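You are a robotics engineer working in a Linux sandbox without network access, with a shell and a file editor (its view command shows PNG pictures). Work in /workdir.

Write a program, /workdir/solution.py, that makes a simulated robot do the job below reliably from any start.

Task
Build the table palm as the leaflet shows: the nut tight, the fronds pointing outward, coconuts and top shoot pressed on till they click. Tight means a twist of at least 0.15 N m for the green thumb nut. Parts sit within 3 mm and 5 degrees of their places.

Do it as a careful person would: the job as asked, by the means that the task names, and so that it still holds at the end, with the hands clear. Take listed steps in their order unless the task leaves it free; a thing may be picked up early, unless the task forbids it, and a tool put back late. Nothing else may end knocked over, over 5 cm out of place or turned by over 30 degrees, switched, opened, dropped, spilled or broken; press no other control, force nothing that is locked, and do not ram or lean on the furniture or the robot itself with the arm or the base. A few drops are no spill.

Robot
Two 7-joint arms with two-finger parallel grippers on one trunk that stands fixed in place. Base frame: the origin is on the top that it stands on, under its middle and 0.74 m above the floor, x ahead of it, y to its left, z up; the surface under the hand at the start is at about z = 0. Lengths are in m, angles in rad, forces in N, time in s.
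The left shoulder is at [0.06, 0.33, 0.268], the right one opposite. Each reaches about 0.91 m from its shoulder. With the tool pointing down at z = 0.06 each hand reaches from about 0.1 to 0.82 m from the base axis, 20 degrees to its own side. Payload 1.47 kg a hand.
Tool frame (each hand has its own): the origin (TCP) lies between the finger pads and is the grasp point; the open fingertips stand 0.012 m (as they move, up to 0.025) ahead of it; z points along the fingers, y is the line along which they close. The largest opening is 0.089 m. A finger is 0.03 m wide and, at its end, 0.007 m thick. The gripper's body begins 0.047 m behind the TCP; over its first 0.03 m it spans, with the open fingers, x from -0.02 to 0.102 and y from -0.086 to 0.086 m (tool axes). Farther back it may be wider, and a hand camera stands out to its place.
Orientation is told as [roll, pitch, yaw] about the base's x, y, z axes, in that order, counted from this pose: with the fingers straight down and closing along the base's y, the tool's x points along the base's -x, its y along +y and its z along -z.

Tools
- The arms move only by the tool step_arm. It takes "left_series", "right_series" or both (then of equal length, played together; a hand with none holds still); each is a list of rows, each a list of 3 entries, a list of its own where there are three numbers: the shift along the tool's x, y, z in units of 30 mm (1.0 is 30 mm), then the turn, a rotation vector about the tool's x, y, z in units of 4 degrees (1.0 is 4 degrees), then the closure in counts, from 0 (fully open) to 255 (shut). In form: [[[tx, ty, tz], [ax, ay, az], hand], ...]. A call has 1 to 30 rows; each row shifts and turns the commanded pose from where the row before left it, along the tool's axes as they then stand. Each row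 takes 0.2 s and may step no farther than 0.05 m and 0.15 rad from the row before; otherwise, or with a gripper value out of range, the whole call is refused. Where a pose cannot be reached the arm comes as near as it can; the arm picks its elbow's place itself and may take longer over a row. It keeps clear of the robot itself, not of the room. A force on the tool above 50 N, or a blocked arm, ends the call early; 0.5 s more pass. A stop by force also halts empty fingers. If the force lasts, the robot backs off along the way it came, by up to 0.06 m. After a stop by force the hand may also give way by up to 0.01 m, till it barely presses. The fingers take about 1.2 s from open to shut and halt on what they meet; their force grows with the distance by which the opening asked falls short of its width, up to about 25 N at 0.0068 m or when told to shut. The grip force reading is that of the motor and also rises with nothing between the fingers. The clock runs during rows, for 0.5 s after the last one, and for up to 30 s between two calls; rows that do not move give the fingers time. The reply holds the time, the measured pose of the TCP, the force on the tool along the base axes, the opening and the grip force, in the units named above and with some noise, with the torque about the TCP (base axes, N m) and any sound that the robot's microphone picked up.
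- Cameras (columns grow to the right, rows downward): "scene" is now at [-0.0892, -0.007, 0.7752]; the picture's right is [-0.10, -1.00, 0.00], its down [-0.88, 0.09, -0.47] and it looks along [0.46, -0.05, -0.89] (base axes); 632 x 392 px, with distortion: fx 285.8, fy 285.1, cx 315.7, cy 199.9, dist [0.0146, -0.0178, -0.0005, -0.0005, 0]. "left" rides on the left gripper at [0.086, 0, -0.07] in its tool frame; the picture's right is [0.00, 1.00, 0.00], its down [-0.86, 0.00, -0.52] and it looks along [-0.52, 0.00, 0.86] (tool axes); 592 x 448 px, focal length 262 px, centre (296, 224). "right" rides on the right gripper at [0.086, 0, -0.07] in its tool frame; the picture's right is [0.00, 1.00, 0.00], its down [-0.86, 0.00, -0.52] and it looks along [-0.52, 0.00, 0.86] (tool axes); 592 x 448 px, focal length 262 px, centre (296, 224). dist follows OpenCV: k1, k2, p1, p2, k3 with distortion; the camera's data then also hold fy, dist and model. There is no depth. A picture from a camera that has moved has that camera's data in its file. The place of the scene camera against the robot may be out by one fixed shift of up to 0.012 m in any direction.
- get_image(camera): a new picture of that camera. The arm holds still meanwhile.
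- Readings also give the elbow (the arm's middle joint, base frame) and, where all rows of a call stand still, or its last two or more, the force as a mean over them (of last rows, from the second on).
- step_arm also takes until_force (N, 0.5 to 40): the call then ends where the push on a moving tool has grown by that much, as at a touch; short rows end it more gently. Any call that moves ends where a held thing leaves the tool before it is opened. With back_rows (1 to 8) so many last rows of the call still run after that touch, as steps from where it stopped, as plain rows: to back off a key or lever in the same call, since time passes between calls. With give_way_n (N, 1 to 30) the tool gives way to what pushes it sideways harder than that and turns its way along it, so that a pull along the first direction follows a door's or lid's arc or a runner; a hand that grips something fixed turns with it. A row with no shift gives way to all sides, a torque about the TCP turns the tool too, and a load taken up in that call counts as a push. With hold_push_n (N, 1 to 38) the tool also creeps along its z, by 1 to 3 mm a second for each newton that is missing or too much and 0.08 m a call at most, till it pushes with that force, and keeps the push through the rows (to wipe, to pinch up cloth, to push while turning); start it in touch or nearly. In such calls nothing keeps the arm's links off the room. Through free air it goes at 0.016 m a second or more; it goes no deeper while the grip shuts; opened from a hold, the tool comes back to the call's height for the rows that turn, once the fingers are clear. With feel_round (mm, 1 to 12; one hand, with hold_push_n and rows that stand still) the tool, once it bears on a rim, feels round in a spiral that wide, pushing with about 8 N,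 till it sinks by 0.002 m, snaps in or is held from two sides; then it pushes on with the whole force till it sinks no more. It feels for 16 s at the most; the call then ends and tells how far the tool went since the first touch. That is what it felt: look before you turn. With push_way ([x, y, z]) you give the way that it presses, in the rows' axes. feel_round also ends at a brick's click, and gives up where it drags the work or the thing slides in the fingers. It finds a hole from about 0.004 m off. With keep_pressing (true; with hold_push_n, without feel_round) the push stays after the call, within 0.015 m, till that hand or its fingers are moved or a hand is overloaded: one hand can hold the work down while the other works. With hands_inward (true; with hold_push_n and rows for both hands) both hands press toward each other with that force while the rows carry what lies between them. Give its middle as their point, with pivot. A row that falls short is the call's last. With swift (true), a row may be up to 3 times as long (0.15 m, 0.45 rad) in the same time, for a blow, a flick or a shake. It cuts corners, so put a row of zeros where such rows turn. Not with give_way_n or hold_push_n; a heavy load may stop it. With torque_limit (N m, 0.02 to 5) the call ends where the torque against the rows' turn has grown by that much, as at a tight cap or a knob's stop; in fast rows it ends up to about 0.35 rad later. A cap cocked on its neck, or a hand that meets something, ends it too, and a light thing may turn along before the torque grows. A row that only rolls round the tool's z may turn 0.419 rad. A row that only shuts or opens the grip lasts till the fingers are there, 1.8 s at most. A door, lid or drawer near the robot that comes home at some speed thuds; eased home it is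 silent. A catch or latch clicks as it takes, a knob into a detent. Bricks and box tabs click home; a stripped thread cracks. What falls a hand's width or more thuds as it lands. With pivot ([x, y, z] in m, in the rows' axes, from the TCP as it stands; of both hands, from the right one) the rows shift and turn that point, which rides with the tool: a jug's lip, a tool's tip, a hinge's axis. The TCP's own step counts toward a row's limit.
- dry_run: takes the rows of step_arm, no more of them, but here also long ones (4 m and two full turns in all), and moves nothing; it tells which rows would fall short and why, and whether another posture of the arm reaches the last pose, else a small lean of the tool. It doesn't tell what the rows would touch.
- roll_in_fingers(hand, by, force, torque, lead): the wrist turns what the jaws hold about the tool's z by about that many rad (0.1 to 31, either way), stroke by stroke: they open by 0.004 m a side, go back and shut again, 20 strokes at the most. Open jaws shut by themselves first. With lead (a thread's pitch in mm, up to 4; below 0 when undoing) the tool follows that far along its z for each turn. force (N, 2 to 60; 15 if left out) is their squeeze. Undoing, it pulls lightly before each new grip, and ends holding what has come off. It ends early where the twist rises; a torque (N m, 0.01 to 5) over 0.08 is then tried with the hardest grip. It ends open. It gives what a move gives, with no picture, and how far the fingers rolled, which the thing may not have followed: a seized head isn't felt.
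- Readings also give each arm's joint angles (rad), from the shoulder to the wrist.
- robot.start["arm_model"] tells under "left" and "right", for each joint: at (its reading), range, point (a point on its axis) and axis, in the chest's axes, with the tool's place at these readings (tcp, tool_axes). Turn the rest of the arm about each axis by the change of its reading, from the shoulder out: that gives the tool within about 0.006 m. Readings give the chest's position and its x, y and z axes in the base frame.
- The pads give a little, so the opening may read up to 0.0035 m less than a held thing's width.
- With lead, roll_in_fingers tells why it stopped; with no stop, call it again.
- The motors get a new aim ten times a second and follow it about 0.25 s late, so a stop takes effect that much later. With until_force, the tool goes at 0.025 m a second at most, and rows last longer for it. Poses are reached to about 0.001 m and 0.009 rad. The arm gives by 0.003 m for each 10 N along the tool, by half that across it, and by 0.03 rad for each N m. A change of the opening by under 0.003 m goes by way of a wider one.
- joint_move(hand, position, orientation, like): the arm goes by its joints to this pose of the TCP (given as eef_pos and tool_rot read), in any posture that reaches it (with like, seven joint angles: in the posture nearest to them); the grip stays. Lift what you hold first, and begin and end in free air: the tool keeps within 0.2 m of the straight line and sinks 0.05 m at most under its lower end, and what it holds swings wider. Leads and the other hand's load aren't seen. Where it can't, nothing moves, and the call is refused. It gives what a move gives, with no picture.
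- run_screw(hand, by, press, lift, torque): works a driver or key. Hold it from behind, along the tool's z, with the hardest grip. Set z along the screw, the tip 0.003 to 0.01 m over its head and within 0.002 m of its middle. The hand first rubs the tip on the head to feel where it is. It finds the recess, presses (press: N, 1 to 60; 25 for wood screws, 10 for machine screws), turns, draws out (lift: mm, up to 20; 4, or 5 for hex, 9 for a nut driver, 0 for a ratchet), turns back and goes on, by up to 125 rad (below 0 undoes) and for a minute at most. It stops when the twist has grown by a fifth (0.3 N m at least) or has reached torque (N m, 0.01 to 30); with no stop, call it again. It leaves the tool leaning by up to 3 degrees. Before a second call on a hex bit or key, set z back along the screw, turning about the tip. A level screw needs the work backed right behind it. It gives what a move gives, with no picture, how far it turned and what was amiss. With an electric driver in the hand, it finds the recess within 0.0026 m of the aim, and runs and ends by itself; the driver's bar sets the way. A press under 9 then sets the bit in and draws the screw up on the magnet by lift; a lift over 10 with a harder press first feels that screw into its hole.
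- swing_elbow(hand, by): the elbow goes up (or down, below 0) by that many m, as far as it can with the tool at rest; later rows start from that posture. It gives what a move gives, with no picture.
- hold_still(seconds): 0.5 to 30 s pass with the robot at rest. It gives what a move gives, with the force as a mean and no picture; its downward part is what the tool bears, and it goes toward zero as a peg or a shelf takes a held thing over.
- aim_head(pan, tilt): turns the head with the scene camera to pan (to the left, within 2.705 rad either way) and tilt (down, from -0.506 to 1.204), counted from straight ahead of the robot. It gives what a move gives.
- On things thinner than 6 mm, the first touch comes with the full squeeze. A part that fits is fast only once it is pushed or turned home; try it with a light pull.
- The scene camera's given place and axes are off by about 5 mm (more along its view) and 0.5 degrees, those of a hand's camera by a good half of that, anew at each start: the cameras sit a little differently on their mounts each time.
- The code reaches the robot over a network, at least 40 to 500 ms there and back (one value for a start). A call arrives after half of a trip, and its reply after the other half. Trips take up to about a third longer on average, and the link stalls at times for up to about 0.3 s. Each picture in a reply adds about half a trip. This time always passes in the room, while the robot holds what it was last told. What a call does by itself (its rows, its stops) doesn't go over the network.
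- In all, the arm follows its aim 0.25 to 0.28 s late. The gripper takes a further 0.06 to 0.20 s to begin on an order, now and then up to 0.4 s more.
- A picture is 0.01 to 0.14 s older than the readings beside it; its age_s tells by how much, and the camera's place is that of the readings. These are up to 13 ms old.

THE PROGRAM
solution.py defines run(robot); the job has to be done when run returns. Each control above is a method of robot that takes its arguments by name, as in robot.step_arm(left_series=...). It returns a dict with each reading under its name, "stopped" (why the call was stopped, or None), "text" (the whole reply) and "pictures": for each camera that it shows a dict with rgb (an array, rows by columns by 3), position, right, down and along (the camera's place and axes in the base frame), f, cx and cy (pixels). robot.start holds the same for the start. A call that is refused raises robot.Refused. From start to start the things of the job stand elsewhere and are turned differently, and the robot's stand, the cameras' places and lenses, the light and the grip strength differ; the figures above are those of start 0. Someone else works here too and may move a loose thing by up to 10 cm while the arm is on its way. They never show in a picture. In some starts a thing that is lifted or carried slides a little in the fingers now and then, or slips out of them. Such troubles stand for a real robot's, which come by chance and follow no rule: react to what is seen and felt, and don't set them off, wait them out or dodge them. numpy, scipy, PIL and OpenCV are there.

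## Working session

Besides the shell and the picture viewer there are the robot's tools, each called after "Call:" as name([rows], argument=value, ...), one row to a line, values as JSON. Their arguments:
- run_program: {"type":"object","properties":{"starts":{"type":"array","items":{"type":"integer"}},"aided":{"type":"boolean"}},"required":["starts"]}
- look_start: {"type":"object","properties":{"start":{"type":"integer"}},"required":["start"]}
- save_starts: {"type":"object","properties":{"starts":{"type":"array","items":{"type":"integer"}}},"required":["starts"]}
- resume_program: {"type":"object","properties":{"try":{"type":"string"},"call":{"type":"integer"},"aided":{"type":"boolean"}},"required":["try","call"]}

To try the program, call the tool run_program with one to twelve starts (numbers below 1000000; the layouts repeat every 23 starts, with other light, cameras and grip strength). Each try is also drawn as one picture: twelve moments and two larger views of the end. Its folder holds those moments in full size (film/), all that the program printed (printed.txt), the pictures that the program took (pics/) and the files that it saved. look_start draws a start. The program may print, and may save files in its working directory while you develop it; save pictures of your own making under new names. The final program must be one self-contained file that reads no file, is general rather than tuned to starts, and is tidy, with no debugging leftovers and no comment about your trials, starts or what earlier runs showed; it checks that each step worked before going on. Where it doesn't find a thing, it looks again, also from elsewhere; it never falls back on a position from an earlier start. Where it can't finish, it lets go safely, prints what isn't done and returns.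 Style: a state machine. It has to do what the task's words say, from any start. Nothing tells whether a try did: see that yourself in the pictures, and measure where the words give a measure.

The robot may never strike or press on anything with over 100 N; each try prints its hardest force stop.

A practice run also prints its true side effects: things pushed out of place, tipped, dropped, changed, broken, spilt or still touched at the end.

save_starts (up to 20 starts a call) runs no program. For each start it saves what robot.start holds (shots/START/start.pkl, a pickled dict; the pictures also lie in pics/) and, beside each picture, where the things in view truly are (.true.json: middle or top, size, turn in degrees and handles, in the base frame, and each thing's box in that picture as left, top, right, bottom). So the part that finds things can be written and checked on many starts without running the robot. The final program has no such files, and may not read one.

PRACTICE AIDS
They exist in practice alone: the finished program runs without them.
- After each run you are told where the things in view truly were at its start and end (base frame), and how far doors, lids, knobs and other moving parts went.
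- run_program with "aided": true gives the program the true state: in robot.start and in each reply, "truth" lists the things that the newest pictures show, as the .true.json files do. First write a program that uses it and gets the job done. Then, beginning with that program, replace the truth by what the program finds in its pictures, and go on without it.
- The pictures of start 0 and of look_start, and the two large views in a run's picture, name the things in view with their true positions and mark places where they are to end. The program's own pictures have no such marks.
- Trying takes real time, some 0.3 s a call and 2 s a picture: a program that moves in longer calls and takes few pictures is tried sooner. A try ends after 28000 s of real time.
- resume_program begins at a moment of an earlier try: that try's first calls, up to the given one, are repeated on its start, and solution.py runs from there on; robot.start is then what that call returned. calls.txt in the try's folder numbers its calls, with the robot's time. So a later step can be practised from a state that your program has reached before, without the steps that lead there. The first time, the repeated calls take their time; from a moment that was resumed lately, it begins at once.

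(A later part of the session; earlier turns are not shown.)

Call:
run_program(starts=[260,262,232,238,241,246])

```text
start 260: the program ran to its end; ended at 1398 s after 800 calls; force stops 0; side effects: none; picture: runs/031_start260/film.png
truly, at the start (base frame, m): large trunk ring middle [0.197, -0.006, 0.008], turned 122.0 degrees; large trunk ring middle [0.388, -0.288, 0.008], turned -93.0 degrees; medium trunk ring middle [0.235, -0.183, 0.008], turned -84.0 degrees; medium trunk ring middle [0.151, -0.275, 0.008], turned -39.0 degrees; small trunk ring middle [0.12, -0.02, 0.008], turned 40.0 degrees; small trunk ring middle [0.447, -0.49, 0.008], turned 96.0 degrees; coconut collar middle [0.37, -0.396, 0.015], turned -79.0 degrees; palm crown middle [0.247, -0.4, 0.013], turned -24.0 degrees; palm frond middle [0.21, 0.183, 0.029], turned 90.0 degrees; palm frond middle [0.26, 0.183, 0.029], turned 90.0 degrees; palm frond middle [0.358, 0.296, 0.016], turned -91.0 degrees; palm frond middle [0.532, 0.241, 0.016], turned -10.0 degrees; palm frond middle [0.41, 0.183, 0.029], turned 90.0 degrees; palm frond middle [0.303, 0.046, 0.016], turned -142.0 degrees; small coconut middle [0.619, -0.387, 0.014], turned 49.0 degrees; small coconut middle [0.254, -0.239, 0.014], turned 36.0 degrees
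truly, at the end (base frame, m): large trunk ring middle [0.32, -0.08, 0.032], turned 180.0 degrees; large trunk ring middle [0.319, -0.079, 0.048], turned -18.0 degrees; medium trunk ring middle [0.32, -0.079, 0.064], turned -74.0 degrees; medium trunk ring middle [0.32, -0.079, 0.08], turned 180.0 degrees; small trunk ring middle [0.32, -0.079, 0.096], turned 75.0 degrees; coconut collar middle [0.32, -0.079, 0.135], turned -15.0 degrees; palm crown middle [0.32, -0.079, 0.163], turned 15.0 degrees; palm frond middle [0.264, -0.023, 0.173], turned 135.0 degrees; palm frond middle [0.299, -0.156, 0.173], turned -105.0 degrees; palm frond middle [0.397, -0.058, 0.173], turned 15.0 degrees; palm frond middle [0.376, -0.136, 0.173], turned -45.0 degrees; palm frond middle [0.34, -0.002, 0.173], turned 75.0 degrees; palm frond middle [0.243, -0.1, 0.173], turned -165.0 degrees; green thumb nut middle [0.32, -0.08, 0.186], turned -8.0 degrees; top shoot middle [0.32, -0.08, 0.211], turned 59.0 degrees; cracker pack middle [0.245, -0.705, 0.015], turned -4.0 degrees
The palm is built.

start 262: the program ran to its end; ended at 1403 s after 772 calls; force stops 0; side effects: none; picture: runs/031_start262/film.png
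truly, at the start (base frame, m): large trunk ring middle [0.441, -0.071, 0.008], turned -62.0 degrees; large trunk ring middle [0.357, -0.349, 0.008], turned 103.0 degrees; medium trunk ring middle [0.089, -0.149, 0.008], turned 141.0 degrees; medium trunk ring middle [0.329, -0.258, 0.008], turned 55.0 degrees; small trunk ring middle [0.24, -0.245, 0.008], turned 22.0 degrees; small trunk ring middle [0.175, -0.182, 0.008], turned -99.0 degrees; coconut collar middle [0.439, -0.43, 0.015], turned 2.0 degrees; palm crown middle [0.264, -0.355, 0.013], turned 93.0 degrees; palm frond middle [0.169, -0.031, 0.016], turned -93.0 degrees; palm frond middle [0.342, 0.244, 0.024], turned -117.0 degrees; palm frond middle [0.317, -0.151, 0.016], turned -17.0 degrees; palm frond middle [0.509, 0.287, 0.016], turned -7.0 degrees; palm frond middle [0.332, 0.102, 0.016], turned -156.0 degrees; palm frond middle [0.093, 0.05, 0.016], turned -107.0 degrees; small coconut middle [0.574, -0.307, 0.014], turned 175.0 degrees; small coconut middle [0.449, 0.087, 0.014], turned 98.0 degrees
truly, at the end (base frame, m): large trunk ring middle [0.319, -0.031, 0.032], turned -120.0 degrees; large trunk ring middle [0.319, -0.031, 0.048], turned 168.0 degrees; medium trunk ring middle [0.319, -0.03, 0.08], turned 62.0 degrees; medium trunk ring middle [0.319, -0.031, 0.064], turned 104.0 degrees; small trunk ring middle [0.32, -0.031, 0.096], turned -44.0 degrees; coconut collar middle [0.32, -0.031, 0.135], turned 59.0 degrees; palm crown middle [0.319, -0.03, 0.163], turned 150.0 degrees; palm frond middle [0.388, -0.07, 0.173], turned -30.0 degrees; palm frond middle [0.251, 0.01, 0.173], turned 150.0 degrees; palm frond middle [0.388, 0.009, 0.173], turned 30.0 degrees; palm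 frond middle [0.319, -0.11, 0.173], turned -90.0 degrees; palm frond middle [0.32, 0.049, 0.173], turned 90.0 degrees; palm frond middle [0.25, -0.069, 0.173], turned -150.0 degrees; small coconut middle [0.342, -0.044, 0.135], turned -170.0 degrees; green thumb nut middle [0.32, -0.03, 0.186], turned -37.0 degrees; top shoot middle [0.32, -0.03, 0.211], turned 105.0 degrees
The palm is built.

start 232: the program ran to its end; ended at 2369 s after 1359 calls; force stops 0; side effects: none; picture: runs/031_start232/film.png
truly, at the start (base frame, m): large trunk ring middle [0.345, -0.147, 0.008], turned 111.0 degrees; large trunk ring middle [0.149, 0.196, 0.008], turned -60.0 degrees; medium trunk ring middle [0.172, -0.069, 0.008], turned -143.0 degrees; medium trunk ring middle [0.221, 0.241, 0.008], turned 72.0 degrees; small trunk ring middle [0.278, 0.199, 0.008], turned 98.0 degrees; small trunk ring middle [0.584, 0.328, 0.008], turned -155.0 degrees; coconut collar middle [0.322, 0.06, 0.015], turned -147.0 degrees; palm crown middle [0.03, 0.144, 0.013], turned -168.0 degrees; palm frond middle [0.429, 0.489, 0.016], turned -147.0 degrees; palm frond middle [0.505, 0.607, 0.016], turned 38.0 degrees; palm frond middle [0.645, 0.445, 0.029], turned 42.0 degrees; palm frond middle [0.678, 0.408, 0.029], turned 42.0 degrees; palm frond middle [0.803, 0.419, 0.016], turned 46.0 degrees; palm frond middle [0.896, 0.324, 0.016], turned -54.0 degrees; small coconut middle [0.554, 0.17, 0.014], turned 27.0 degrees; small coconut middle [0.623, 0.298, 0.014], turned -48.0 degrees
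truly, at the end (base frame, m): large trunk ring middle [0.487, 0.247, 0.032], turned -152.0 degrees; large trunk ring middle [0.487, 0.248, 0.048], turned -30.0 degrees; medium trunk ring middle [0.488, 0.248, 0.08], turned -74.0 degrees; medium trunk ring middle [0.488, 0.247, 0.064], turned 75.0 degrees; coconut collar middle [0.488, 0.247, 0.135], turned -134.0 degrees; palm crown middle [0.488, 0.248, 0.163], turned 72.0 degrees; palm frond middle [0.434, 0.306, 0.173], turned 132.0 degrees; palm frond middle [0.41, 0.231, 0.173], turned -168.0 degrees; palm frond middle [0.464, 0.172, 0.173], turned -108.0 degrees; palm frond middle [0.565, 0.265, 0.173], turned 12.0 degrees; palm frond middle [0.512, 0.323, 0.173], turned 72.0 degrees; palm frond middle [0.541, 0.189, 0.173], turned -48.0 degrees; green thumb nut middle [0.488, 0.248, 0.186], turned -59.0 degrees; top shoot middle [0.488, 0.248, 0.211], turned -76.0 degrees; box leaflet middle [0.062, -0.57, 0.133], turned -135.0 degrees
The palm is built.

start 238: the program ran to its end; ended at 1435 s after 897 calls; force stops 0; side effects: none; picture: runs/031_start238/film.png
truly, at the start (base frame, m): large trunk ring middle [0.489, -0.391, 0.008], turned 138.0 degrees; large trunk ring middle [0.137, -0.073, 0.008], turned -104.0 degrees; medium trunk ring middle [0.293, -0.179, 0.008], turned 91.0 degrees; medium trunk ring middle [0.205, -0.279, 0.008], turned -140.0 degrees; small trunk ring middle [0.406, -0.471, 0.008], turned -67.0 degrees; small trunk ring middle [0.114, -0.161, 0.008], turned -39.0 degrees; coconut collar middle [0.309, -0.416, 0.015], turned -100.0 degrees; palm frond middle [0.164, 0.192, 0.029], turned 87.0 degrees; palm frond middle [0.016, 0.121, 0.016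], turned 5.0 degrees; palm frond middle [0.271, 0.185, 0.024], turned -80.0 degrees; palm frond middle [-0.023, 0.193, 0.016], turned 9.0 degrees; palm frond middle [0.205, 0.03, 0.016], turned -169.0 degrees; palm frond middle [0.413, 0.18, 0.029], turned 87.0 degrees; small coconut middle [0.352, -0.264, 0.014], turned 170.0 degrees; small coconut middle [0.37, 0.068, 0.014], turned -60.0 degrees; small coconut middle [0.017, -0.171, 0.014], turned 124.0 degrees
truly, at the end (base frame, m): large trunk ring middle [0.269, -0.081, 0.048], turned -166.0 degrees; large trunk ring middle [0.269, -0.081, 0.032], turned -91.0 degrees; medium trunk ring middle [0.269, -0.081, 0.064], turned 134.0 degrees; medium trunk ring middle [0.269, -0.081, 0.08], turned 119.0 degrees; coconut collar middle [0.269, -0.08, 0.135], turned -30.0 degrees; palm crown middle [0.269, -0.081, 0.163], turned 108.0 degrees; palm frond middle [0.245, -0.005, 0.173], turned 108.0 degrees; palm frond middle [0.347, -0.097, 0.173], turned -12.0 degrees; palm frond middle [0.192, -0.064, 0.173], turned 168.0 degrees; palm frond middle [0.323, -0.022, 0.173], turned 48.0 degrees; palm frond middle [0.216, -0.14, 0.173], turned -132.0 degrees; palm frond middle [0.294, -0.156, 0.173], turned -72.0 degrees; green thumb nut middle [0.269, -0.08, 0.186], turned -165.0 degrees; top shoot middle [0.269, -0.08, 0.211], turned 0.0 degrees; cracker pack middle [0.195, -0.705, 0.015], turned -4.0 degrees; marshmallow tub middle [0.315, -0.705, 0.018], turned -90.0 degrees
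The palm is built.

start 241: the program ran to its end; ended at 1281 s after 787 calls; force stops 0; side effects: none; picture: runs/031_start241/film.png
truly, at the start (base frame, m): large trunk ring middle [0.363, 0.298, 0.008], turned -180.0 degrees; large trunk ring middle [0.091, 0.096, 0.008], turned 48.0 degrees; medium trunk ring middle [0.342, -0.029, 0.008], turned 94.0 degrees; medium trunk ring middle [0.526, -0.193, 0.008], turned -21.0 degrees; small trunk ring middle [0.034, -0.098, 0.008], turned 136.0 degrees; small trunk ring middle [0.096, -0.148, 0.008], turned 144.0 degrees; coconut collar middle [0.366, -0.225, 0.015], turned 42.0 degrees; palm crown middle [0.236, -0.174, 0.013], turned -88.0 degrees; palm frond middle [0.265, 0.459, 0.024], turned -92.0 degrees; palm frond middle [0.251, 0.024, 0.016], turned -142.0 degrees; palm frond middle [0.177, 0.223, 0.016], turned 120.0 degrees; palm frond middle [0.341, 0.501, 0.016], turned 79.0 degrees; palm frond middle [0.406, 0.52, 0.016], turned 91.0 degrees; small coconut middle [0.402, -0.103, 0.014], turned -52.0 degrees; small coconut middle [0.313, -0.129, 0.014], turned 25.0 degrees; small coconut middle [0.238, -0.088, 0.014], turned 11.0 degrees
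truly, at the end (base frame, m): large trunk ring middle [0.32, 0.17, 0.032], turned -120.0 degrees; large trunk ring middle [0.32, 0.17, 0.048], turned 30.0 degrees; medium trunk ring middle [0.32, 0.169, 0.064], turned 120.0 degrees; medium trunk ring middle [0.321, 0.17, 0.08], turned -165.0 degrees; coconut collar middle [0.32, 0.17, 0.135], turned 73.0 degrees; palm crown middle [0.319, 0.17, 0.163], turned -61.0 degrees; palm frond middle [0.279, 0.101, 0.173], turned -121.0 degrees; palm frond middle [0.36, 0.238, 0.173], turned 59.0 degrees; palm frond middle [0.399, 0.167, 0.173], turned -1.0 degrees; palm frond middle [0.24, 0.171, 0.173], turned 179.0 degrees; palm frond middle [0.358, 0.1, 0.173], turned -61.0 degrees; palm frond middle [0.281, 0.239, 0.173], turned 119.0 degrees; green thumb nut middle [0.32, 0.17, 0.186], turned -120.0 degrees; top shoot middle [0.32, 0.17, 0.211], turned -150.0 degrees; white treat box right side middle [0.209, -0.728, 0.002], turned to 0.0 degrees (shut 90.0, open 0.0); white treat box right back ear middle [0.21, -0.849, 0.002], turned to 0.0 degrees (shut 90.0, open 0.0)
truly, parts that move: white treat box right side turns from 90 (shut) to 0 (open) degrees: 0 at the start, 0 to 0 on the way, 0 at the end; white treat box right back ear turns from 90 (shut) to 0 (open) degrees: 0 at the start, 0 to 0 on the way, 0 at the end
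The palm is built.

start 246: the program ran to its end; ended at 1284 s after 798 calls; force stops 0; side effects: none; picture: runs/031_start246/film.png
truly, at the start (base frame, m): large trunk ring middle [0.32, 0.143, 0.008], turned -14.0 degrees; large trunk ring middle [0.296, -0.126, 0.008], turned -1.0 degrees; medium trunk ring middle [0.217, 0.026, 0.008], turned 77.0 degrees; medium trunk ring middle [0.197, -0.081, 0.008], turned 81.0 degrees; small trunk ring middle [0.224, -0.146, 0.008], turned -47.0 degrees; small trunk ring middle [0.355, -0.094, 0.008], turned -98.0 degrees; coconut collar middle [0.342, -0.219, 0.015], turned -85.0 degrees; palm crown middle [0.236, -0.355, 0.013], turned 29.0 degrees; palm frond middle [0.116, 0.13, 0.016], turned -113.0 degrees; palm frond middle [0.2, 0.127, 0.016], turned 96.0 degrees; palm frond middle [0.286, 0.294, 0.024], turned -88.0 degrees; palm frond middle [0.356, 0.292, 0.029], turned 92.0 degrees; palm frond middle [0.406, 0.294, 0.029], turned 92.0 degrees; palm frond middle [0.456, 0.295, 0.029], turned 92.0 degrees; small coconut middle [0.44, -0.394, 0.014], turned 133.0 degrees; small coconut middle [0.443, 0.029, 0.014], turned -4.0 degrees
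truly, at the end (base frame, m): large trunk ring middle [0.319, 0.02, 0.032], turned 15.0 degrees; large trunk ring middle [0.32, 0.019, 0.048], turned -1.0 degrees; coconut collar middle [0.32, 0.02, 0.135], turned -61.0 degrees; palm crown middle [0.32, 0.019, 0.163], turned -62.0 degrees; palm frond middle [0.282, 0.089, 0.173], turned 118.0 degrees; palm frond middle [0.278, -0.048, 0.173], turned -122.0 degrees; palm frond middle [0.362, 0.087, 0.173], turned 58.0 degrees; palm frond middle [0.241, 0.022, 0.173], turned 178.0 degrees; palm frond middle [0.399, 0.017, 0.173], turned -2.0 degrees; palm frond middle [0.358, -0.051, 0.173], turned -62.0 degrees; green thumb nut middle [0.32, 0.02, 0.186], turned -141.0 degrees; top shoot middle [0.32, 0.02, 0.211], turned -60.0 degrees; white treat box right front ear middle [0.209, -0.756, 0.002], turned to -0.0 degrees (shut 90.0, open 0.0); white treat box front wall middle [0.325, -0.758, 0.002], turned to -0.0 degrees (shut 90.0, open 0.0); white treat box wall top middle [0.325, -0.73, 0.002], turned to -0.0 degrees (shut 90.0, open 0.0); white treat box right side middle [0.209, -0.878, 0.002], turned to 0.0 degrees (shut 90.0, open 0.0)
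truly, parts that move: white treat box right front ear turns from 90 (shut) to 0 (open) degrees: -0 at the start, -0 to -0 on the way, -0 at the end; white treat box front wall turns from 90 (shut) to 0 (open) degrees: -0 at the start, -0 to -0 on the way, -0 at the end; white treat box wall top turns from 90 (shut) to 0 (open) degrees: -0 at the start, -0 to -0 on the way, -0 at the end; white treat box right side turns from 90 (shut) to 0 (open) degrees: 0 at the start, 0 to 0 on the way, 0 at the end
The palm is built.
```

```bash
cd /workdir/runs; ls 031_start232 031_start232/film | head -40; sed -n '1,4p' 031_start232/calls.txt | cut -c1-300; grep -ac . 031_start232/calls.txt; grep -a -i "torque\|heard" 031_start232/calls.txt | tail -12 | cut -c1-260
```

```text
031_start232:
calls.txt
film
film.png
pics
printed.txt
solution.py

031_start232/film:
00_0s.png
01_53s.png
02_145s.png
03_244s.png
04_383s.png
05_588s.png
06_808s.png
07_1052s.png
08_1299s.png
09_1606s.png
10_1981s.png
11_2369s.png
1 1.7 s step_arm
2 1.9 s get_image
3 2.9 s get_image
4 10.5 s step_arm
1359
```

View /workdir/runs/031_start232/film.png

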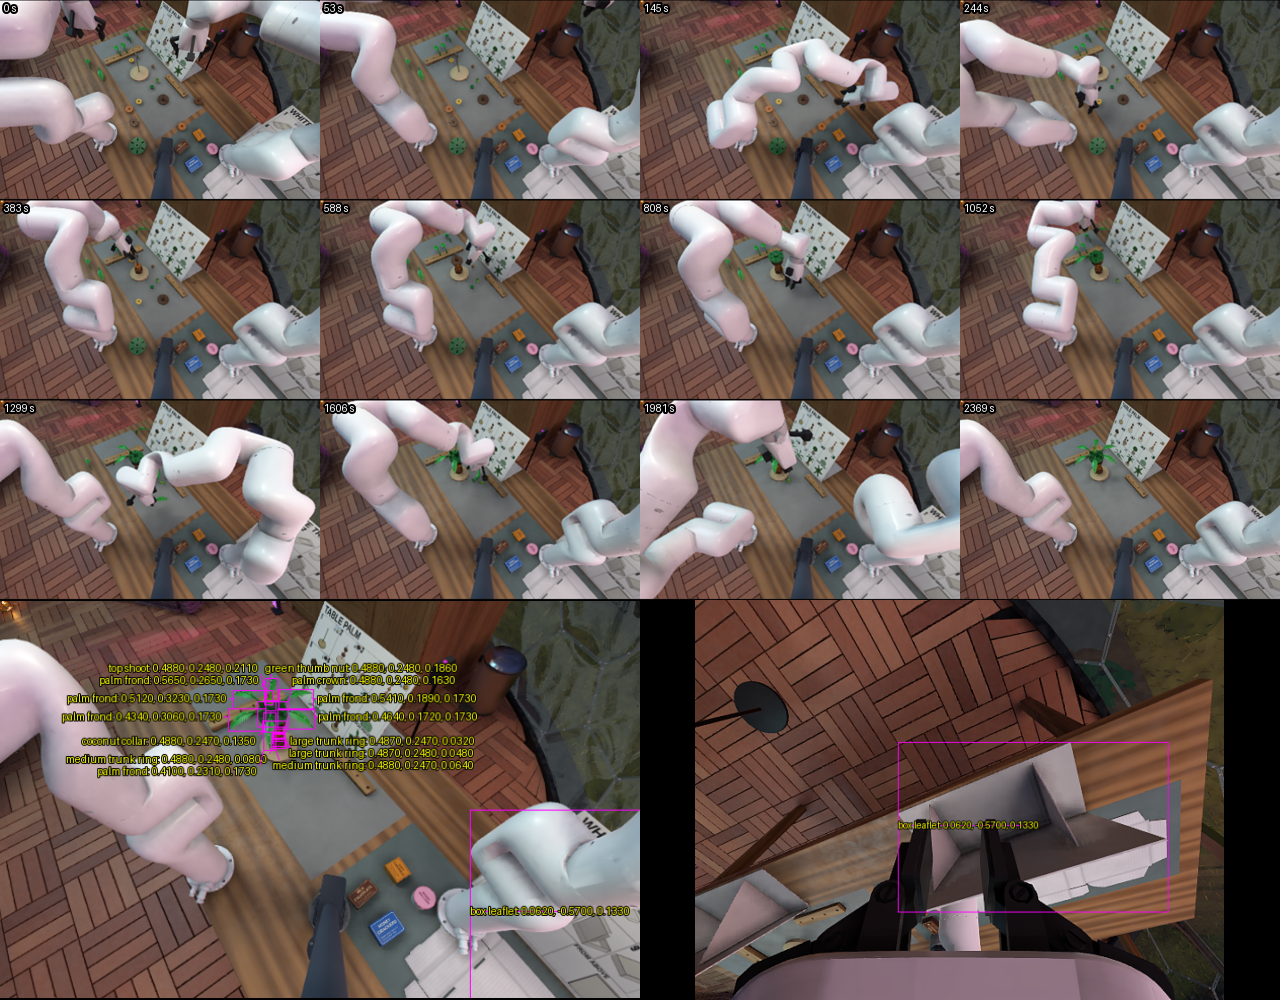

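Call:
run_program(starts=[231,234,235,242,247,248])

```text
start 231: the program ran to its end; ended at 381 s after 202 calls; force stops 0; side effects: none; picture: runs/032_start231/film.png
truly, at the start (base frame, m): large trunk ring middle [0.549, -0.245, 0.008], turned -159.0 degrees; large trunk ring middle [0.064, -0.143, 0.008], turned -33.0 degrees; medium trunk ring middle [0.417, 0.135, 0.008], turned -147.0 degrees; medium trunk ring middle [0.222, -0.138, 0.008], turned 147.0 degrees; small trunk ring middle [0.443, 0.047, 0.008], turned 30.0 degrees; small trunk ring middle [0.265, -0.244, 0.008], turned -41.0 degrees; coconut collar middle [0.43, -0.37, 0.015], turned -21.0 degrees; palm crown middle [0.265, -0.414, 0.013], turned -6.0 degrees; palm frond middle [0.362, 0.37, 0.016], turned -20.0 degrees; palm frond middle [0.134, 0.136, 0.016], turned -148.0 degrees; palm frond middle [0.181, -0.049, 0.016], turned 10.0 degrees; palm frond middle [0.393, 0.296, 0.016], turned 5.0 degrees; palm frond middle [0.306, 0.164, 0.024], turned 109.0 degrees; palm frond middle [0.572, 0.333, 0.016], turned -155.0 degrees; small coconut middle [0.626, -0.231, 0.014], turned 79.0 degrees; small coconut middle [0.374, -0.124, 0.014], turned 20.0 degrees
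truly, at the end (base frame, m): large trunk ring middle [0.32, 0.019, 0.032], turned -14.0 degrees; large trunk ring middle [0.064, -0.143, 0.008], turned -33.0 degrees; medium trunk ring middle [0.417, 0.135, 0.008], turned -147.0 degrees; medium trunk ring middle [0.222, -0.138, 0.008], turned 147.0 degrees; small trunk ring middle [0.443, 0.047, 0.008], turned 30.0 degrees; small trunk ring middle [0.265, -0.244, 0.008], turned -41.0 degrees; coconut collar middle [0.43, -0.37, 0.015], turned -21.0 degrees; palm crown middle [0.265, -0.414, 0.013], turned -6.0 degrees; palm frond middle [0.362, 0.37, 0.016], turned -20.0 degrees; palm frond middle [0.134, 0.136, 0.016], turned -148.0 degrees; palm frond middle [0.181, -0.049, 0.016], turned 10.0 degrees; palm frond middle [0.393, 0.296, 0.016], turned 5.0 degrees; palm frond middle [0.306, 0.164, 0.024], turned 109.0 degrees; palm frond middle [0.572, 0.333, 0.016], turned -155.0 degrees; small coconut middle [0.626, -0.231, 0.014], turned 79.0 degrees; small coconut middle [0.374, -0.124, 0.014], turned 20.0 degrees
Not done: 1 large ring not built in, 2 medium ring not built in, 2 small ring not built in, 1 collar not built in, 3 coconut not built in, 1 crown not built in, 1 nut not built in, 6 frond not built in, 1 top shoot not built in, nut not tight. Troubles: ['plan: no way to take the large ring', 'plan: no way to take the large ring', 'plan: no way to take the large ring']

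start 234: the program ran to its end; ended at 1499 s after 852 calls; force stops 0; side effects: none; picture: runs/032_start234/film.png
truly, at the start (base frame, m): large trunk ring middle [0.365, 0.214, 0.008], turned -48.0 degrees; large trunk ring middle [0.329, 0.098, 0.008], turned -134.0 degrees; medium trunk ring middle [0.2, 0.296, 0.008], turned 54.0 degrees; medium trunk ring middle [0.192, 0.211, 0.008], turned -46.0 degrees; small trunk ring middle [0.307, 0.319, 0.008], turned 37.0 degrees; small trunk ring middle [0.407, 0.136, 0.008], turned 40.0 degrees; coconut collar middle [0.239, 0.049, 0.015], turned 137.0 degrees; palm crown middle [0.066, 0.107, 0.013], turned -45.0 degrees; palm frond middle [0.416, 0.388, 0.016], turned 93.0 degrees; palm frond middle [0.411, 0.572, 0.016], turned 71.0 degrees; palm frond middle [0.641, 0.458, 0.024], turned -157.0 degrees; palm frond middle [0.676, 0.585, 0.016], turned -72.0 degrees; palm frond middle [0.746, 0.379, 0.029], turned 46.0 degrees; palm frond middle [0.799, 0.461, 0.016], turned 142.0 degrees; small coconut middle [0.467, -0.114, 0.014], turned -7.0 degrees; small coconut middle [0.551, 0.171, 0.014], turned -159.0 degrees
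truly, at the end (base frame, m): large trunk ring middle [0.487, 0.248, 0.032], turned -31.0 degrees; large trunk ring middle [0.488, 0.247, 0.048], turned 132.0 degrees; medium trunk ring middle [0.487, 0.248, 0.08], turned -1.0 degrees; medium trunk ring middle [0.488, 0.248, 0.064], turned 15.0 degrees; coconut collar middle [0.488, 0.247, 0.135], turned 160.0 degrees; palm crown middle [0.487, 0.247, 0.163], turned -161.0 degrees; palm frond middle [0.503, 0.325, 0.173], turned 79.0 degrees; palm frond middle [0.563, 0.272, 0.173], turned 19.0 degrees; palm frond middle [0.412, 0.221, 0.173], turned -161.0 degrees; palm frond middle [0.428, 0.3, 0.173], turned 139.0 degrees; palm frond middle [0.547, 0.195, 0.173], turned -41.0 degrees; palm frond middle [0.472, 0.169, 0.173], turned -101.0 degrees; green thumb nut middle [0.488, 0.247, 0.186], turned 75.0 degrees; top shoot middle [0.488, 0.247, 0.211], turned 45.0 degrees; box leaflet middle [0.062, -0.57, 0.133], turned -135.0 degrees
The palm is built.

start 235: the program ran to its end; ended at 1525 s after 934 calls; force stops 0; side effects: none; picture: runs/032_start235/film.png
truly, at the start (base frame, m): large trunk ring middle [0.363, -0.075, 0.008], turned -82.0 degrees; large trunk ring middle [0.286, -0.067, 0.008], turned -155.0 degrees; medium trunk ring middle [0.45, 0.011, 0.008], turned -172.0 degrees; medium trunk ring middle [0.208, -0.054, 0.008], turned -52.0 degrees; small trunk ring middle [0.112, -0.159, 0.008], turned 109.0 degrees; small trunk ring middle [0.182, -0.17, 0.008], turned 16.0 degrees; coconut collar middle [0.407, -0.295, 0.015], turned -173.0 degrees; palm crown middle [0.23, -0.26, 0.013], turned -90.0 degrees; palm frond middle [0.126, 0.214, 0.016],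 turned -174.0 degrees; palm frond middle [0.42, 0.189, 0.016], turned 170.0 degrees; palm frond middle [0.31, 0.333, 0.029], turned 90.0 degrees; palm frond middle [0.169, 0.11, 0.016], turned 59.0 degrees; palm frond middle [0.397, 0.418, 0.016], turned 66.0 degrees; palm frond middle [0.526, 0.416, 0.016], turned -140.0 degrees; small coconut middle [0.444, 0.105, 0.014], turned -162.0 degrees; small coconut middle [0.146, 0.003, 0.014], turned 63.0 degrees
truly, at the end (base frame, m): large trunk ring middle [0.319, 0.07, 0.048], turned -75.0 degrees; large trunk ring middle [0.319, 0.07, 0.032], turned -149.0 degrees; medium trunk ring middle [0.32, 0.07, 0.064], turned -60.0 degrees; medium trunk ring middle [0.32, 0.07, 0.08], turned 30.0 degrees; coconut collar middle [0.32, 0.07, 0.135], turned -123.0 degrees; palm crown middle [0.32, 0.07, 0.163], turned -91.0 degrees; palm frond middle [0.251, 0.032, 0.173], turned -151.0 degrees; palm frond middle [0.388, 0.029, 0.173], turned -31.0 degrees; palm frond middle [0.253, 0.111, 0.173], turned 149.0 degrees; palm frond middle [0.39, 0.109, 0.173], turned 29.0 degrees; palm frond middle [0.319, -0.009, 0.173], turned -91.0 degrees; palm frond middle [0.322, 0.15, 0.173], turned 89.0 degrees; green thumb nut middle [0.32, 0.07, 0.186], turned -38.0 degrees; top shoot middle [0.32, 0.07, 0.211], turned 60.0 degrees; white treat box right front ear middle [0.209, -0.706, 0.002], turned to -0.0 degrees (shut 90.0, open 0.0); white treat box right side middle [0.209, -0.828, 0.002], turned to 0.0 degrees (shut 90.0, open 0.0)
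truly, parts that move: white treat box right front ear turns from 90 (shut) to 0 (open) degrees: -0 at the start, -0 to -0 on the way, -0 at the end; white treat box right side turns from 90 (shut) to 0 (open) degrees: 0 at the start, 0 to 0 on the way, 0 at the end
The palm is built.

start 242: the program ran to its end; ended at 1487 s after 837 calls; force stops 0; side effects: none; picture: runs/032_start242/film.png
truly, at the start (base frame, m): large trunk ring middle [0.263, 0.118, 0.008], turned 104.0 degrees; large trunk ring middle [0.319, -0.417, 0.008], turned 80.0 degrees; medium trunk ring middle [0.209, 0.039, 0.008], turned -116.0 degrees; medium trunk ring middle [0.175, -0.082, 0.008], turned -175.0 degrees; small trunk ring middle [0.104, -0.081, 0.008], turned 151.0 degrees; small trunk ring middle [0.138, -0.156, 0.008], turned 73.0 degrees; coconut collar middle [0.578, -0.37, 0.015], turned -87.0 degrees; palm crown middle [0.172, -0.415, 0.013], turned 68.0 degrees; palm frond middle [0.209, 0.251, 0.029], turned 88.0 degrees; palm frond middle [0.259, 0.249, 0.029], turned 88.0 degrees; palm frond middle [0.083, 0.126, 0.016], turned 119.0 degrees; palm frond middle [0.367, 0.28, 0.016], turned -19.0 degrees; palm frond middle [0.416, 0.098, 0.016], turned -29.0 degrees; palm frond middle [0.459, 0.242, 0.029], turned 88.0 degrees; small coconut middle [0.267, -0.331, 0.014], turned -53.0 degrees; small coconut middle [0.195, -0.272, 0.014], turned 153.0 degrees
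truly, at the end (base frame, m): large trunk ring middle [0.32, -0.031, 0.032], turned 166.0 degrees; large trunk ring middle [0.32, -0.031, 0.048], turned -88.0 degrees; medium trunk ring middle [0.321, -0.031, 0.064], turned -90.0 degrees; medium trunk ring middle [0.32, -0.031, 0.08], turned -104.0 degrees; small trunk ring middle [0.32, -0.031, 0.096], turned -165.0 degrees; coconut collar middle [0.32, -0.031, 0.135], turned -27.0 degrees; palm crown middle [0.319, -0.03, 0.163], turned 149.0 degrees; palm frond middle [0.389, 0.009, 0.173], turned 29.0 degrees; palm frond middle [0.25, -0.069, 0.173], turned -151.0 degrees; palm frond middle [0.318, -0.11, 0.173], turned -91.0 degrees; palm frond middle [0.388, -0.071, 0.173], turned -31.0 degrees; palm frond middle [0.251, 0.011, 0.173], turned 149.0 degrees; palm frond middle [0.32, 0.049, 0.173], turned 89.0 degrees; green thumb nut middle [0.32, -0.03, 0.186], turned -118.0 degrees; top shoot middle [0.32, -0.03, 0.211], turned 121.0 degrees; cracker pack middle [0.245, -0.655, 0.015], turned -4.0 degrees
The palm is built.

start 247: the program ran to its end; ended at 1884 s after 876 calls; force stops 0; side effects: none; picture: runs/032_start247/film.png
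truly, at the start (base frame, m): large trunk ring middle [0.142, -0.153, 0.008], turned 90.0 degrees; large trunk ring middle [0.413, -0.372, 0.008], turned -126.0 degrees; medium trunk ring middle [0.286, -0.243, 0.008], turned 135.0 degrees; medium trunk ring middle [0.219, -0.169, 0.008], turned -28.0 degrees; small trunk ring middle [0.25, -0.098, 0.008], turned -36.0 degrees; small trunk ring middle [0.311, -0.091, 0.008], turned 24.0 degrees; coconut collar middle [0.392, -0.035, 0.015], turned -8.0 degrees; palm crown middle [0.193, -0.272, 0.013], turned 93.0 degrees; palm frond middle [0.051, 0.186, 0.016], turned 161.0 degrees; palm frond middle [0.21, 0.283, 0.029], turned 90.0 degrees; palm frond middle [0.352, 0.145, 0.016], turned -46.0 degrees; palm frond middle [0.122, -0.019, 0.016], turned -177.0 degrees; palm frond middle [0.483, 0.273, 0.016], turned -161.0 degrees; palm frond middle [0.322, 0.403, 0.016], turned 177.0 degrees; small coconut middle [0.358, -0.171, 0.014], turned -129.0 degrees; small coconut middle [0.196, -0.101, 0.014], turned 8.0 degrees
truly, at the end (base frame, m): large trunk ring middle [0.27, 0.019, 0.048], turned 119.0 degrees; large trunk ring middle [0.27, 0.019, 0.032], turned -15.0 degrees; medium trunk ring middle [0.27, 0.02, 0.08], turned -134.0 degrees; medium trunk ring middle [0.27, 0.021, 0.064], turned -45.0 degrees; coconut collar middle [0.27, 0.02, 0.135], turned 14.0 degrees; palm crown middle [0.27, 0.02, 0.163], turned 57.0 degrees; palm frond middle [0.191, 0.025, 0.173], turned 177.0 degrees; palm frond middle [0.306, -0.051, 0.173], turned -63.0 degrees; palm frond middle [0.35, 0.016, 0.173], turned -3.0 degrees; palm frond middle [0.314, 0.087, 0.173], turned 57.0 degrees; palm frond middle [0.227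, -0.046, 0.173], turned -123.0 degrees; palm frond middle [0.235, 0.091, 0.173], turned 117.0 degrees; green thumb nut middle [0.27, 0.02, 0.186], turned -96.0 degrees; top shoot middle [0.27, 0.02, 0.211], turned 1.0 degrees; white treat box front wall middle [0.275, -0.758, 0.002], turned to -0.0 degrees (shut 90.0, open 0.0); white treat box right front ear middle [0.159, -0.756, 0.002], turned to -0.0 degrees (shut 90.0, open 0.0)
truly, parts that move: white treat box front wall turns from 90 (shut) to 0 (open) degrees: -0 at the start, -0 to -0 on the way, -0 at the end; white treat box right front ear turns from 90 (shut) to 0 (open) degrees: -0 at the start, -0 to -0 on the way, -0 at the end
The palm is built.

start 248: the program ran to its end; ended at 1697 s after 968 calls; force stops 0; side effects: none; picture: runs/032_start248/film.png
truly, at the start (base frame, m): large trunk ring middle [0.464, -0.435, 0.008], turned 163.0 degrees; large trunk ring middle [0.293, -0.16, 0.008], turned 104.0 degrees; medium trunk ring middle [0.154, -0.132, 0.008], turned -74.0 degrees; medium trunk ring middle [0.576, -0.345, 0.008], turned 134.0 degrees; small trunk ring middle [0.192, -0.015, 0.008], turned -78.0 degrees; small trunk ring middle [0.273, -0.231, 0.008], turned -164.0 degrees; coconut collar middle [0.362, -0.372, 0.015], turned -180.0 degrees; palm crown middle [0.181, -0.359, 0.013], turned -11.0 degrees; palm frond middle [0.105, 0.211, 0.016], turned -33.0 degrees; palm frond middle [0.112, 0.071, 0.016], turned 63.0 degrees; palm frond middle [0.26, 0.1, 0.016], turned 48.0 degrees; palm frond middle [0.261, 0.296, 0.016], turned -166.0 degrees; palm frond middle [0.414, 0.237, 0.029], turned 90.0 degrees; palm frond middle [0.464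, 0.237, 0.029], turned 90.0 degrees; small coconut middle [0.463, -0.073, 0.014], turned -174.0 degrees; small coconut middle [0.087, -0.102, 0.014], turned 92.0 degrees
truly, at the end (base frame, m): large trunk ring middle [0.32, -0.031, 0.048], turned -134.0 degrees; large trunk ring middle [0.32, -0.031, 0.032], turned 134.0 degrees; medium trunk ring middle [0.32, -0.03, 0.064], turned -91.0 degrees; medium trunk ring middle [0.32, -0.031, 0.08], turned -74.0 degrees; coconut collar middle [0.32, -0.03, 0.135], turned -119.0 degrees; palm crown middle [0.32, -0.03, 0.163], turned 44.0 degrees; palm frond middle [0.396, -0.053, 0.173], turned -16.0 degrees; palm frond middle [0.377, 0.025, 0.173], turned 44.0 degrees; palm frond middle [0.244, -0.007, 0.173], turned 164.0 degrees; palm frond middle [0.338, -0.108, 0.173], turned -76.0 degrees; palm frond middle [0.301, 0.047, 0.173], turned 104.0 degrees; palm frond middle [0.262, -0.085, 0.173], turned -136.0 degrees; green thumb nut middle [0.32, -0.03, 0.186], turned 180.0 degrees; top shoot middle [0.32, -0.03, 0.211], turned 105.0 degrees; cracker pack middle [0.245, -0.655, 0.015], turned -4.0 degrees; white treat box right front ear middle [0.209, -0.806, 0.002], turned to -0.0 degrees (shut 90.0, open 0.0)
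truly, parts that move: white treat box right front ear turns from 90 (shut) to 0 (open) degrees: -0 at the start, -0 to -0 on the way, -0 at the end
The palm is built.
```

```bash
cd /workdir; cmp solution.py dev/final_031.py && echo same; ls runs | tail -15; ls runs/032_start231; cat runs/032_start231/printed.txt; ls runs/032_start231/pics | head -100
```

```text
same
030_start249
030_start251
030_start252
031_start232
031_start238
031_start241
031_start246
031_start260
031_start262
032_start231
032_start234
032_start235
032_start242
032_start247
032_start248
calls.txt
film
film.png
pics
printed.txt
solution.py
Not done: 1 large ring not built in, 2 medium ring not built in, 2 small ring not built in, 1 collar not built in, 3 coconut not built in, 1 crown not built in, 1 nut not built in, 6 frond not built in, 1 top shoot not built in, nut not tight. Troubles: ['plan: no way to take the large ring', 'plan: no way to take the large ring', 'plan: no way to take the large ring']
000_left.json
000_left.png
000_right.json
000_right.png
000_scene.json
000_scene.png
002_left.json
002_left.png
003_right.json
003_right.png
007_left.json
007_left.png
008_right.json
008_right.png
010_left.json
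010_left.png
011_right.json
011_right.png
014_left.json
014_left.png
015_right.json
015_right.png
017_left.json
017_left.png
018_right.json
018_right.png
020_left.json
020_left.png
021_right.json
021_right.png
024_left.json
024_left.png
025_right.json
025_right.png
027_left.json
027_left.png
029_right.json
029_right.png
031_left.json
031_left.png
032_right.json
032_right.png
034_left.json
034_left.png
035_right.json
035_right.png
038_left.json
038_left.png
039_right.json
039_right.png
041_left.json
041_left.png
042_right.json
042_right.png
044_left.json
044_left.png
045_right.json
045_right.png
048_left.json
048_left.png
049_right.json
049_right.png
051_left.json
051_left.png
052_right.json
052_right.png
054_left.json
054_left.png
055_right.json
055_right.png
058_left.json
058_left.png
059_right.json
059_right.png
061_left.json
061_left.png
062_right.json
062_right.png
064_left.json
064_left.png
065_right.json
065_right.png
073_right.json
073_right.png
077_right.json
077_right.png
081_right.json
081_right.png
084_right.json
084_right.png
088_right.json
088_right.png
092_right.json
092_right.png
096_right.json
096_right.png
102_right.json
102_right.png
104_right.json
104_right.png
```

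```bash
cd /workdir; for d in runs/03[12]_start*; do [ -d $d ] && echo "$d: $(cat $d/printed.txt | tr '\n' '|' | cut -c1-400) ; pics $(ls $d/pics/*.png | wc -l)"; done; ls dev dev/src; wc -l dev/src/*
```

```text
runs/031_start232: The palm is built.| ; pics 416
runs/031_start238: The palm is built.| ; pics 207
runs/031_start241: The palm is built.| ; pics 196
runs/031_start246: The palm is built.| ; pics 196
runs/031_start260: The palm is built.| ; pics 195
runs/031_start262: The palm is built.| ; pics 190
runs/032_start231: Not done: 1 large ring not built in, 2 medium ring not built in, 2 small ring not built in, 1 collar not built in, 3 coconut not built in, 1 crown not built in, 1 nut not built in, 6 frond not built in, 1 top shoot not built in, nut not tight. Troubles: ['plan: no way to take the large ring', 'plan: no way to take the large ring', 'plan: no way to take the large ring']| ; pics 78
runs/032_start234: The palm is built.| ; pics 209
runs/032_start235: The palm is built.| ; pics 224
runs/032_start242: The palm is built.| ; pics 194
runs/032_start247: The palm is built.| ; pics 213
runs/032_start248: The palm is built.| ; pics 236
dev:
base.py
beads.npy
ck
corr.txt
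corr0r.npy
corr0r2.npy
cv0.py
dbg.py
dr.py
dr2.py
dr3.py
dr4.py
dr5.py
dry_019.pkl
dry_020.pkl
e1.py
e10.py
e2.py
e26.py
e27.py
e28.py
e29.py
e3.py
e30.py
e31.py
e32.py
e33.py
e34.py
e35.py
e36.py
e37.py
e4.py
e5.py
e6.py
e7.py
e8.py
e9.py
ecommon.py
ed.py
edge0.py
exp.py
fin.py
final_031.py
fr.py
lay
lg.sh
lib.py
lib_030.py
mk.sh
mkck.py
mont.py
o1.txt
o2.txt
p1.txt
p2.txt
p3.py
p4.py
plot.py
q1.py
rec.py
resume.txt
scr.py
self2.pkl
selfc.pkl
show.py
sm.py
src
src_020
src_022
src_024
src_025
src_027
src_028
src_029
src_030
src_031
src_v1
t1.py
t10.py
t11.py
t12.py
t13.py
t14.py
t15.py
t16.py
t17.py
t18.py
t19.py
t2.py
t20.py
t21.py
t22.py
t23.py
t24.py
t25.py
t26.py
t27.py
t28.py
t29.py
t3.py
t30.py
t31.py
t32.py
t33.py
t34.py
t35.py
t36.py
t4.py
t5.py
t6.py
t7.py
t8.py
t9.py
u1.py
u10.py
u11.py
u12.py
u13.py
u14.py
u15.py
u16.py
u17.py
u2.py
u3.py
u4.py
u5.py
u6.py
u7.py
u8.py
u9.py
v1.py
v2.py
v3.py
w1.py
w2.py
w3.py
w4.py
w5.py
w6.py
weak0.pkl
weak1.pkl
x1.py
x10.py
x11.py
x12.py
x13.py
x14.py
x15.py
x16.py
x2.py
x3.py
x4.py
x5.py
x6.py
x7.py
x8.py
x9.py

dev/src:
a_geometry.py
b_arm.py
c_view.py
d_hand.py
e_fit.py
f_parts.py
g_terrain.py
h_table.py
i_find.py
j_plan.py
k_hold.py
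l_palm.py
m_job.py
   125 dev/src/a_geometry.py
   251 dev/src/b_arm.py
   185 dev/src/c_view.py
    71 dev/src/d_hand.py
   207 dev/src/e_fit.py
    68 dev/src/f_parts.py
   146 dev/src/g_terrain.py
   279 dev/src/h_table.py
   180 dev/src/i_find.py
   446 dev/src/j_plan.py
    70 dev/src/k_hold.py
    95 dev/src/l_palm.py
   598 dev/src/m_job.py
  2721 total
```

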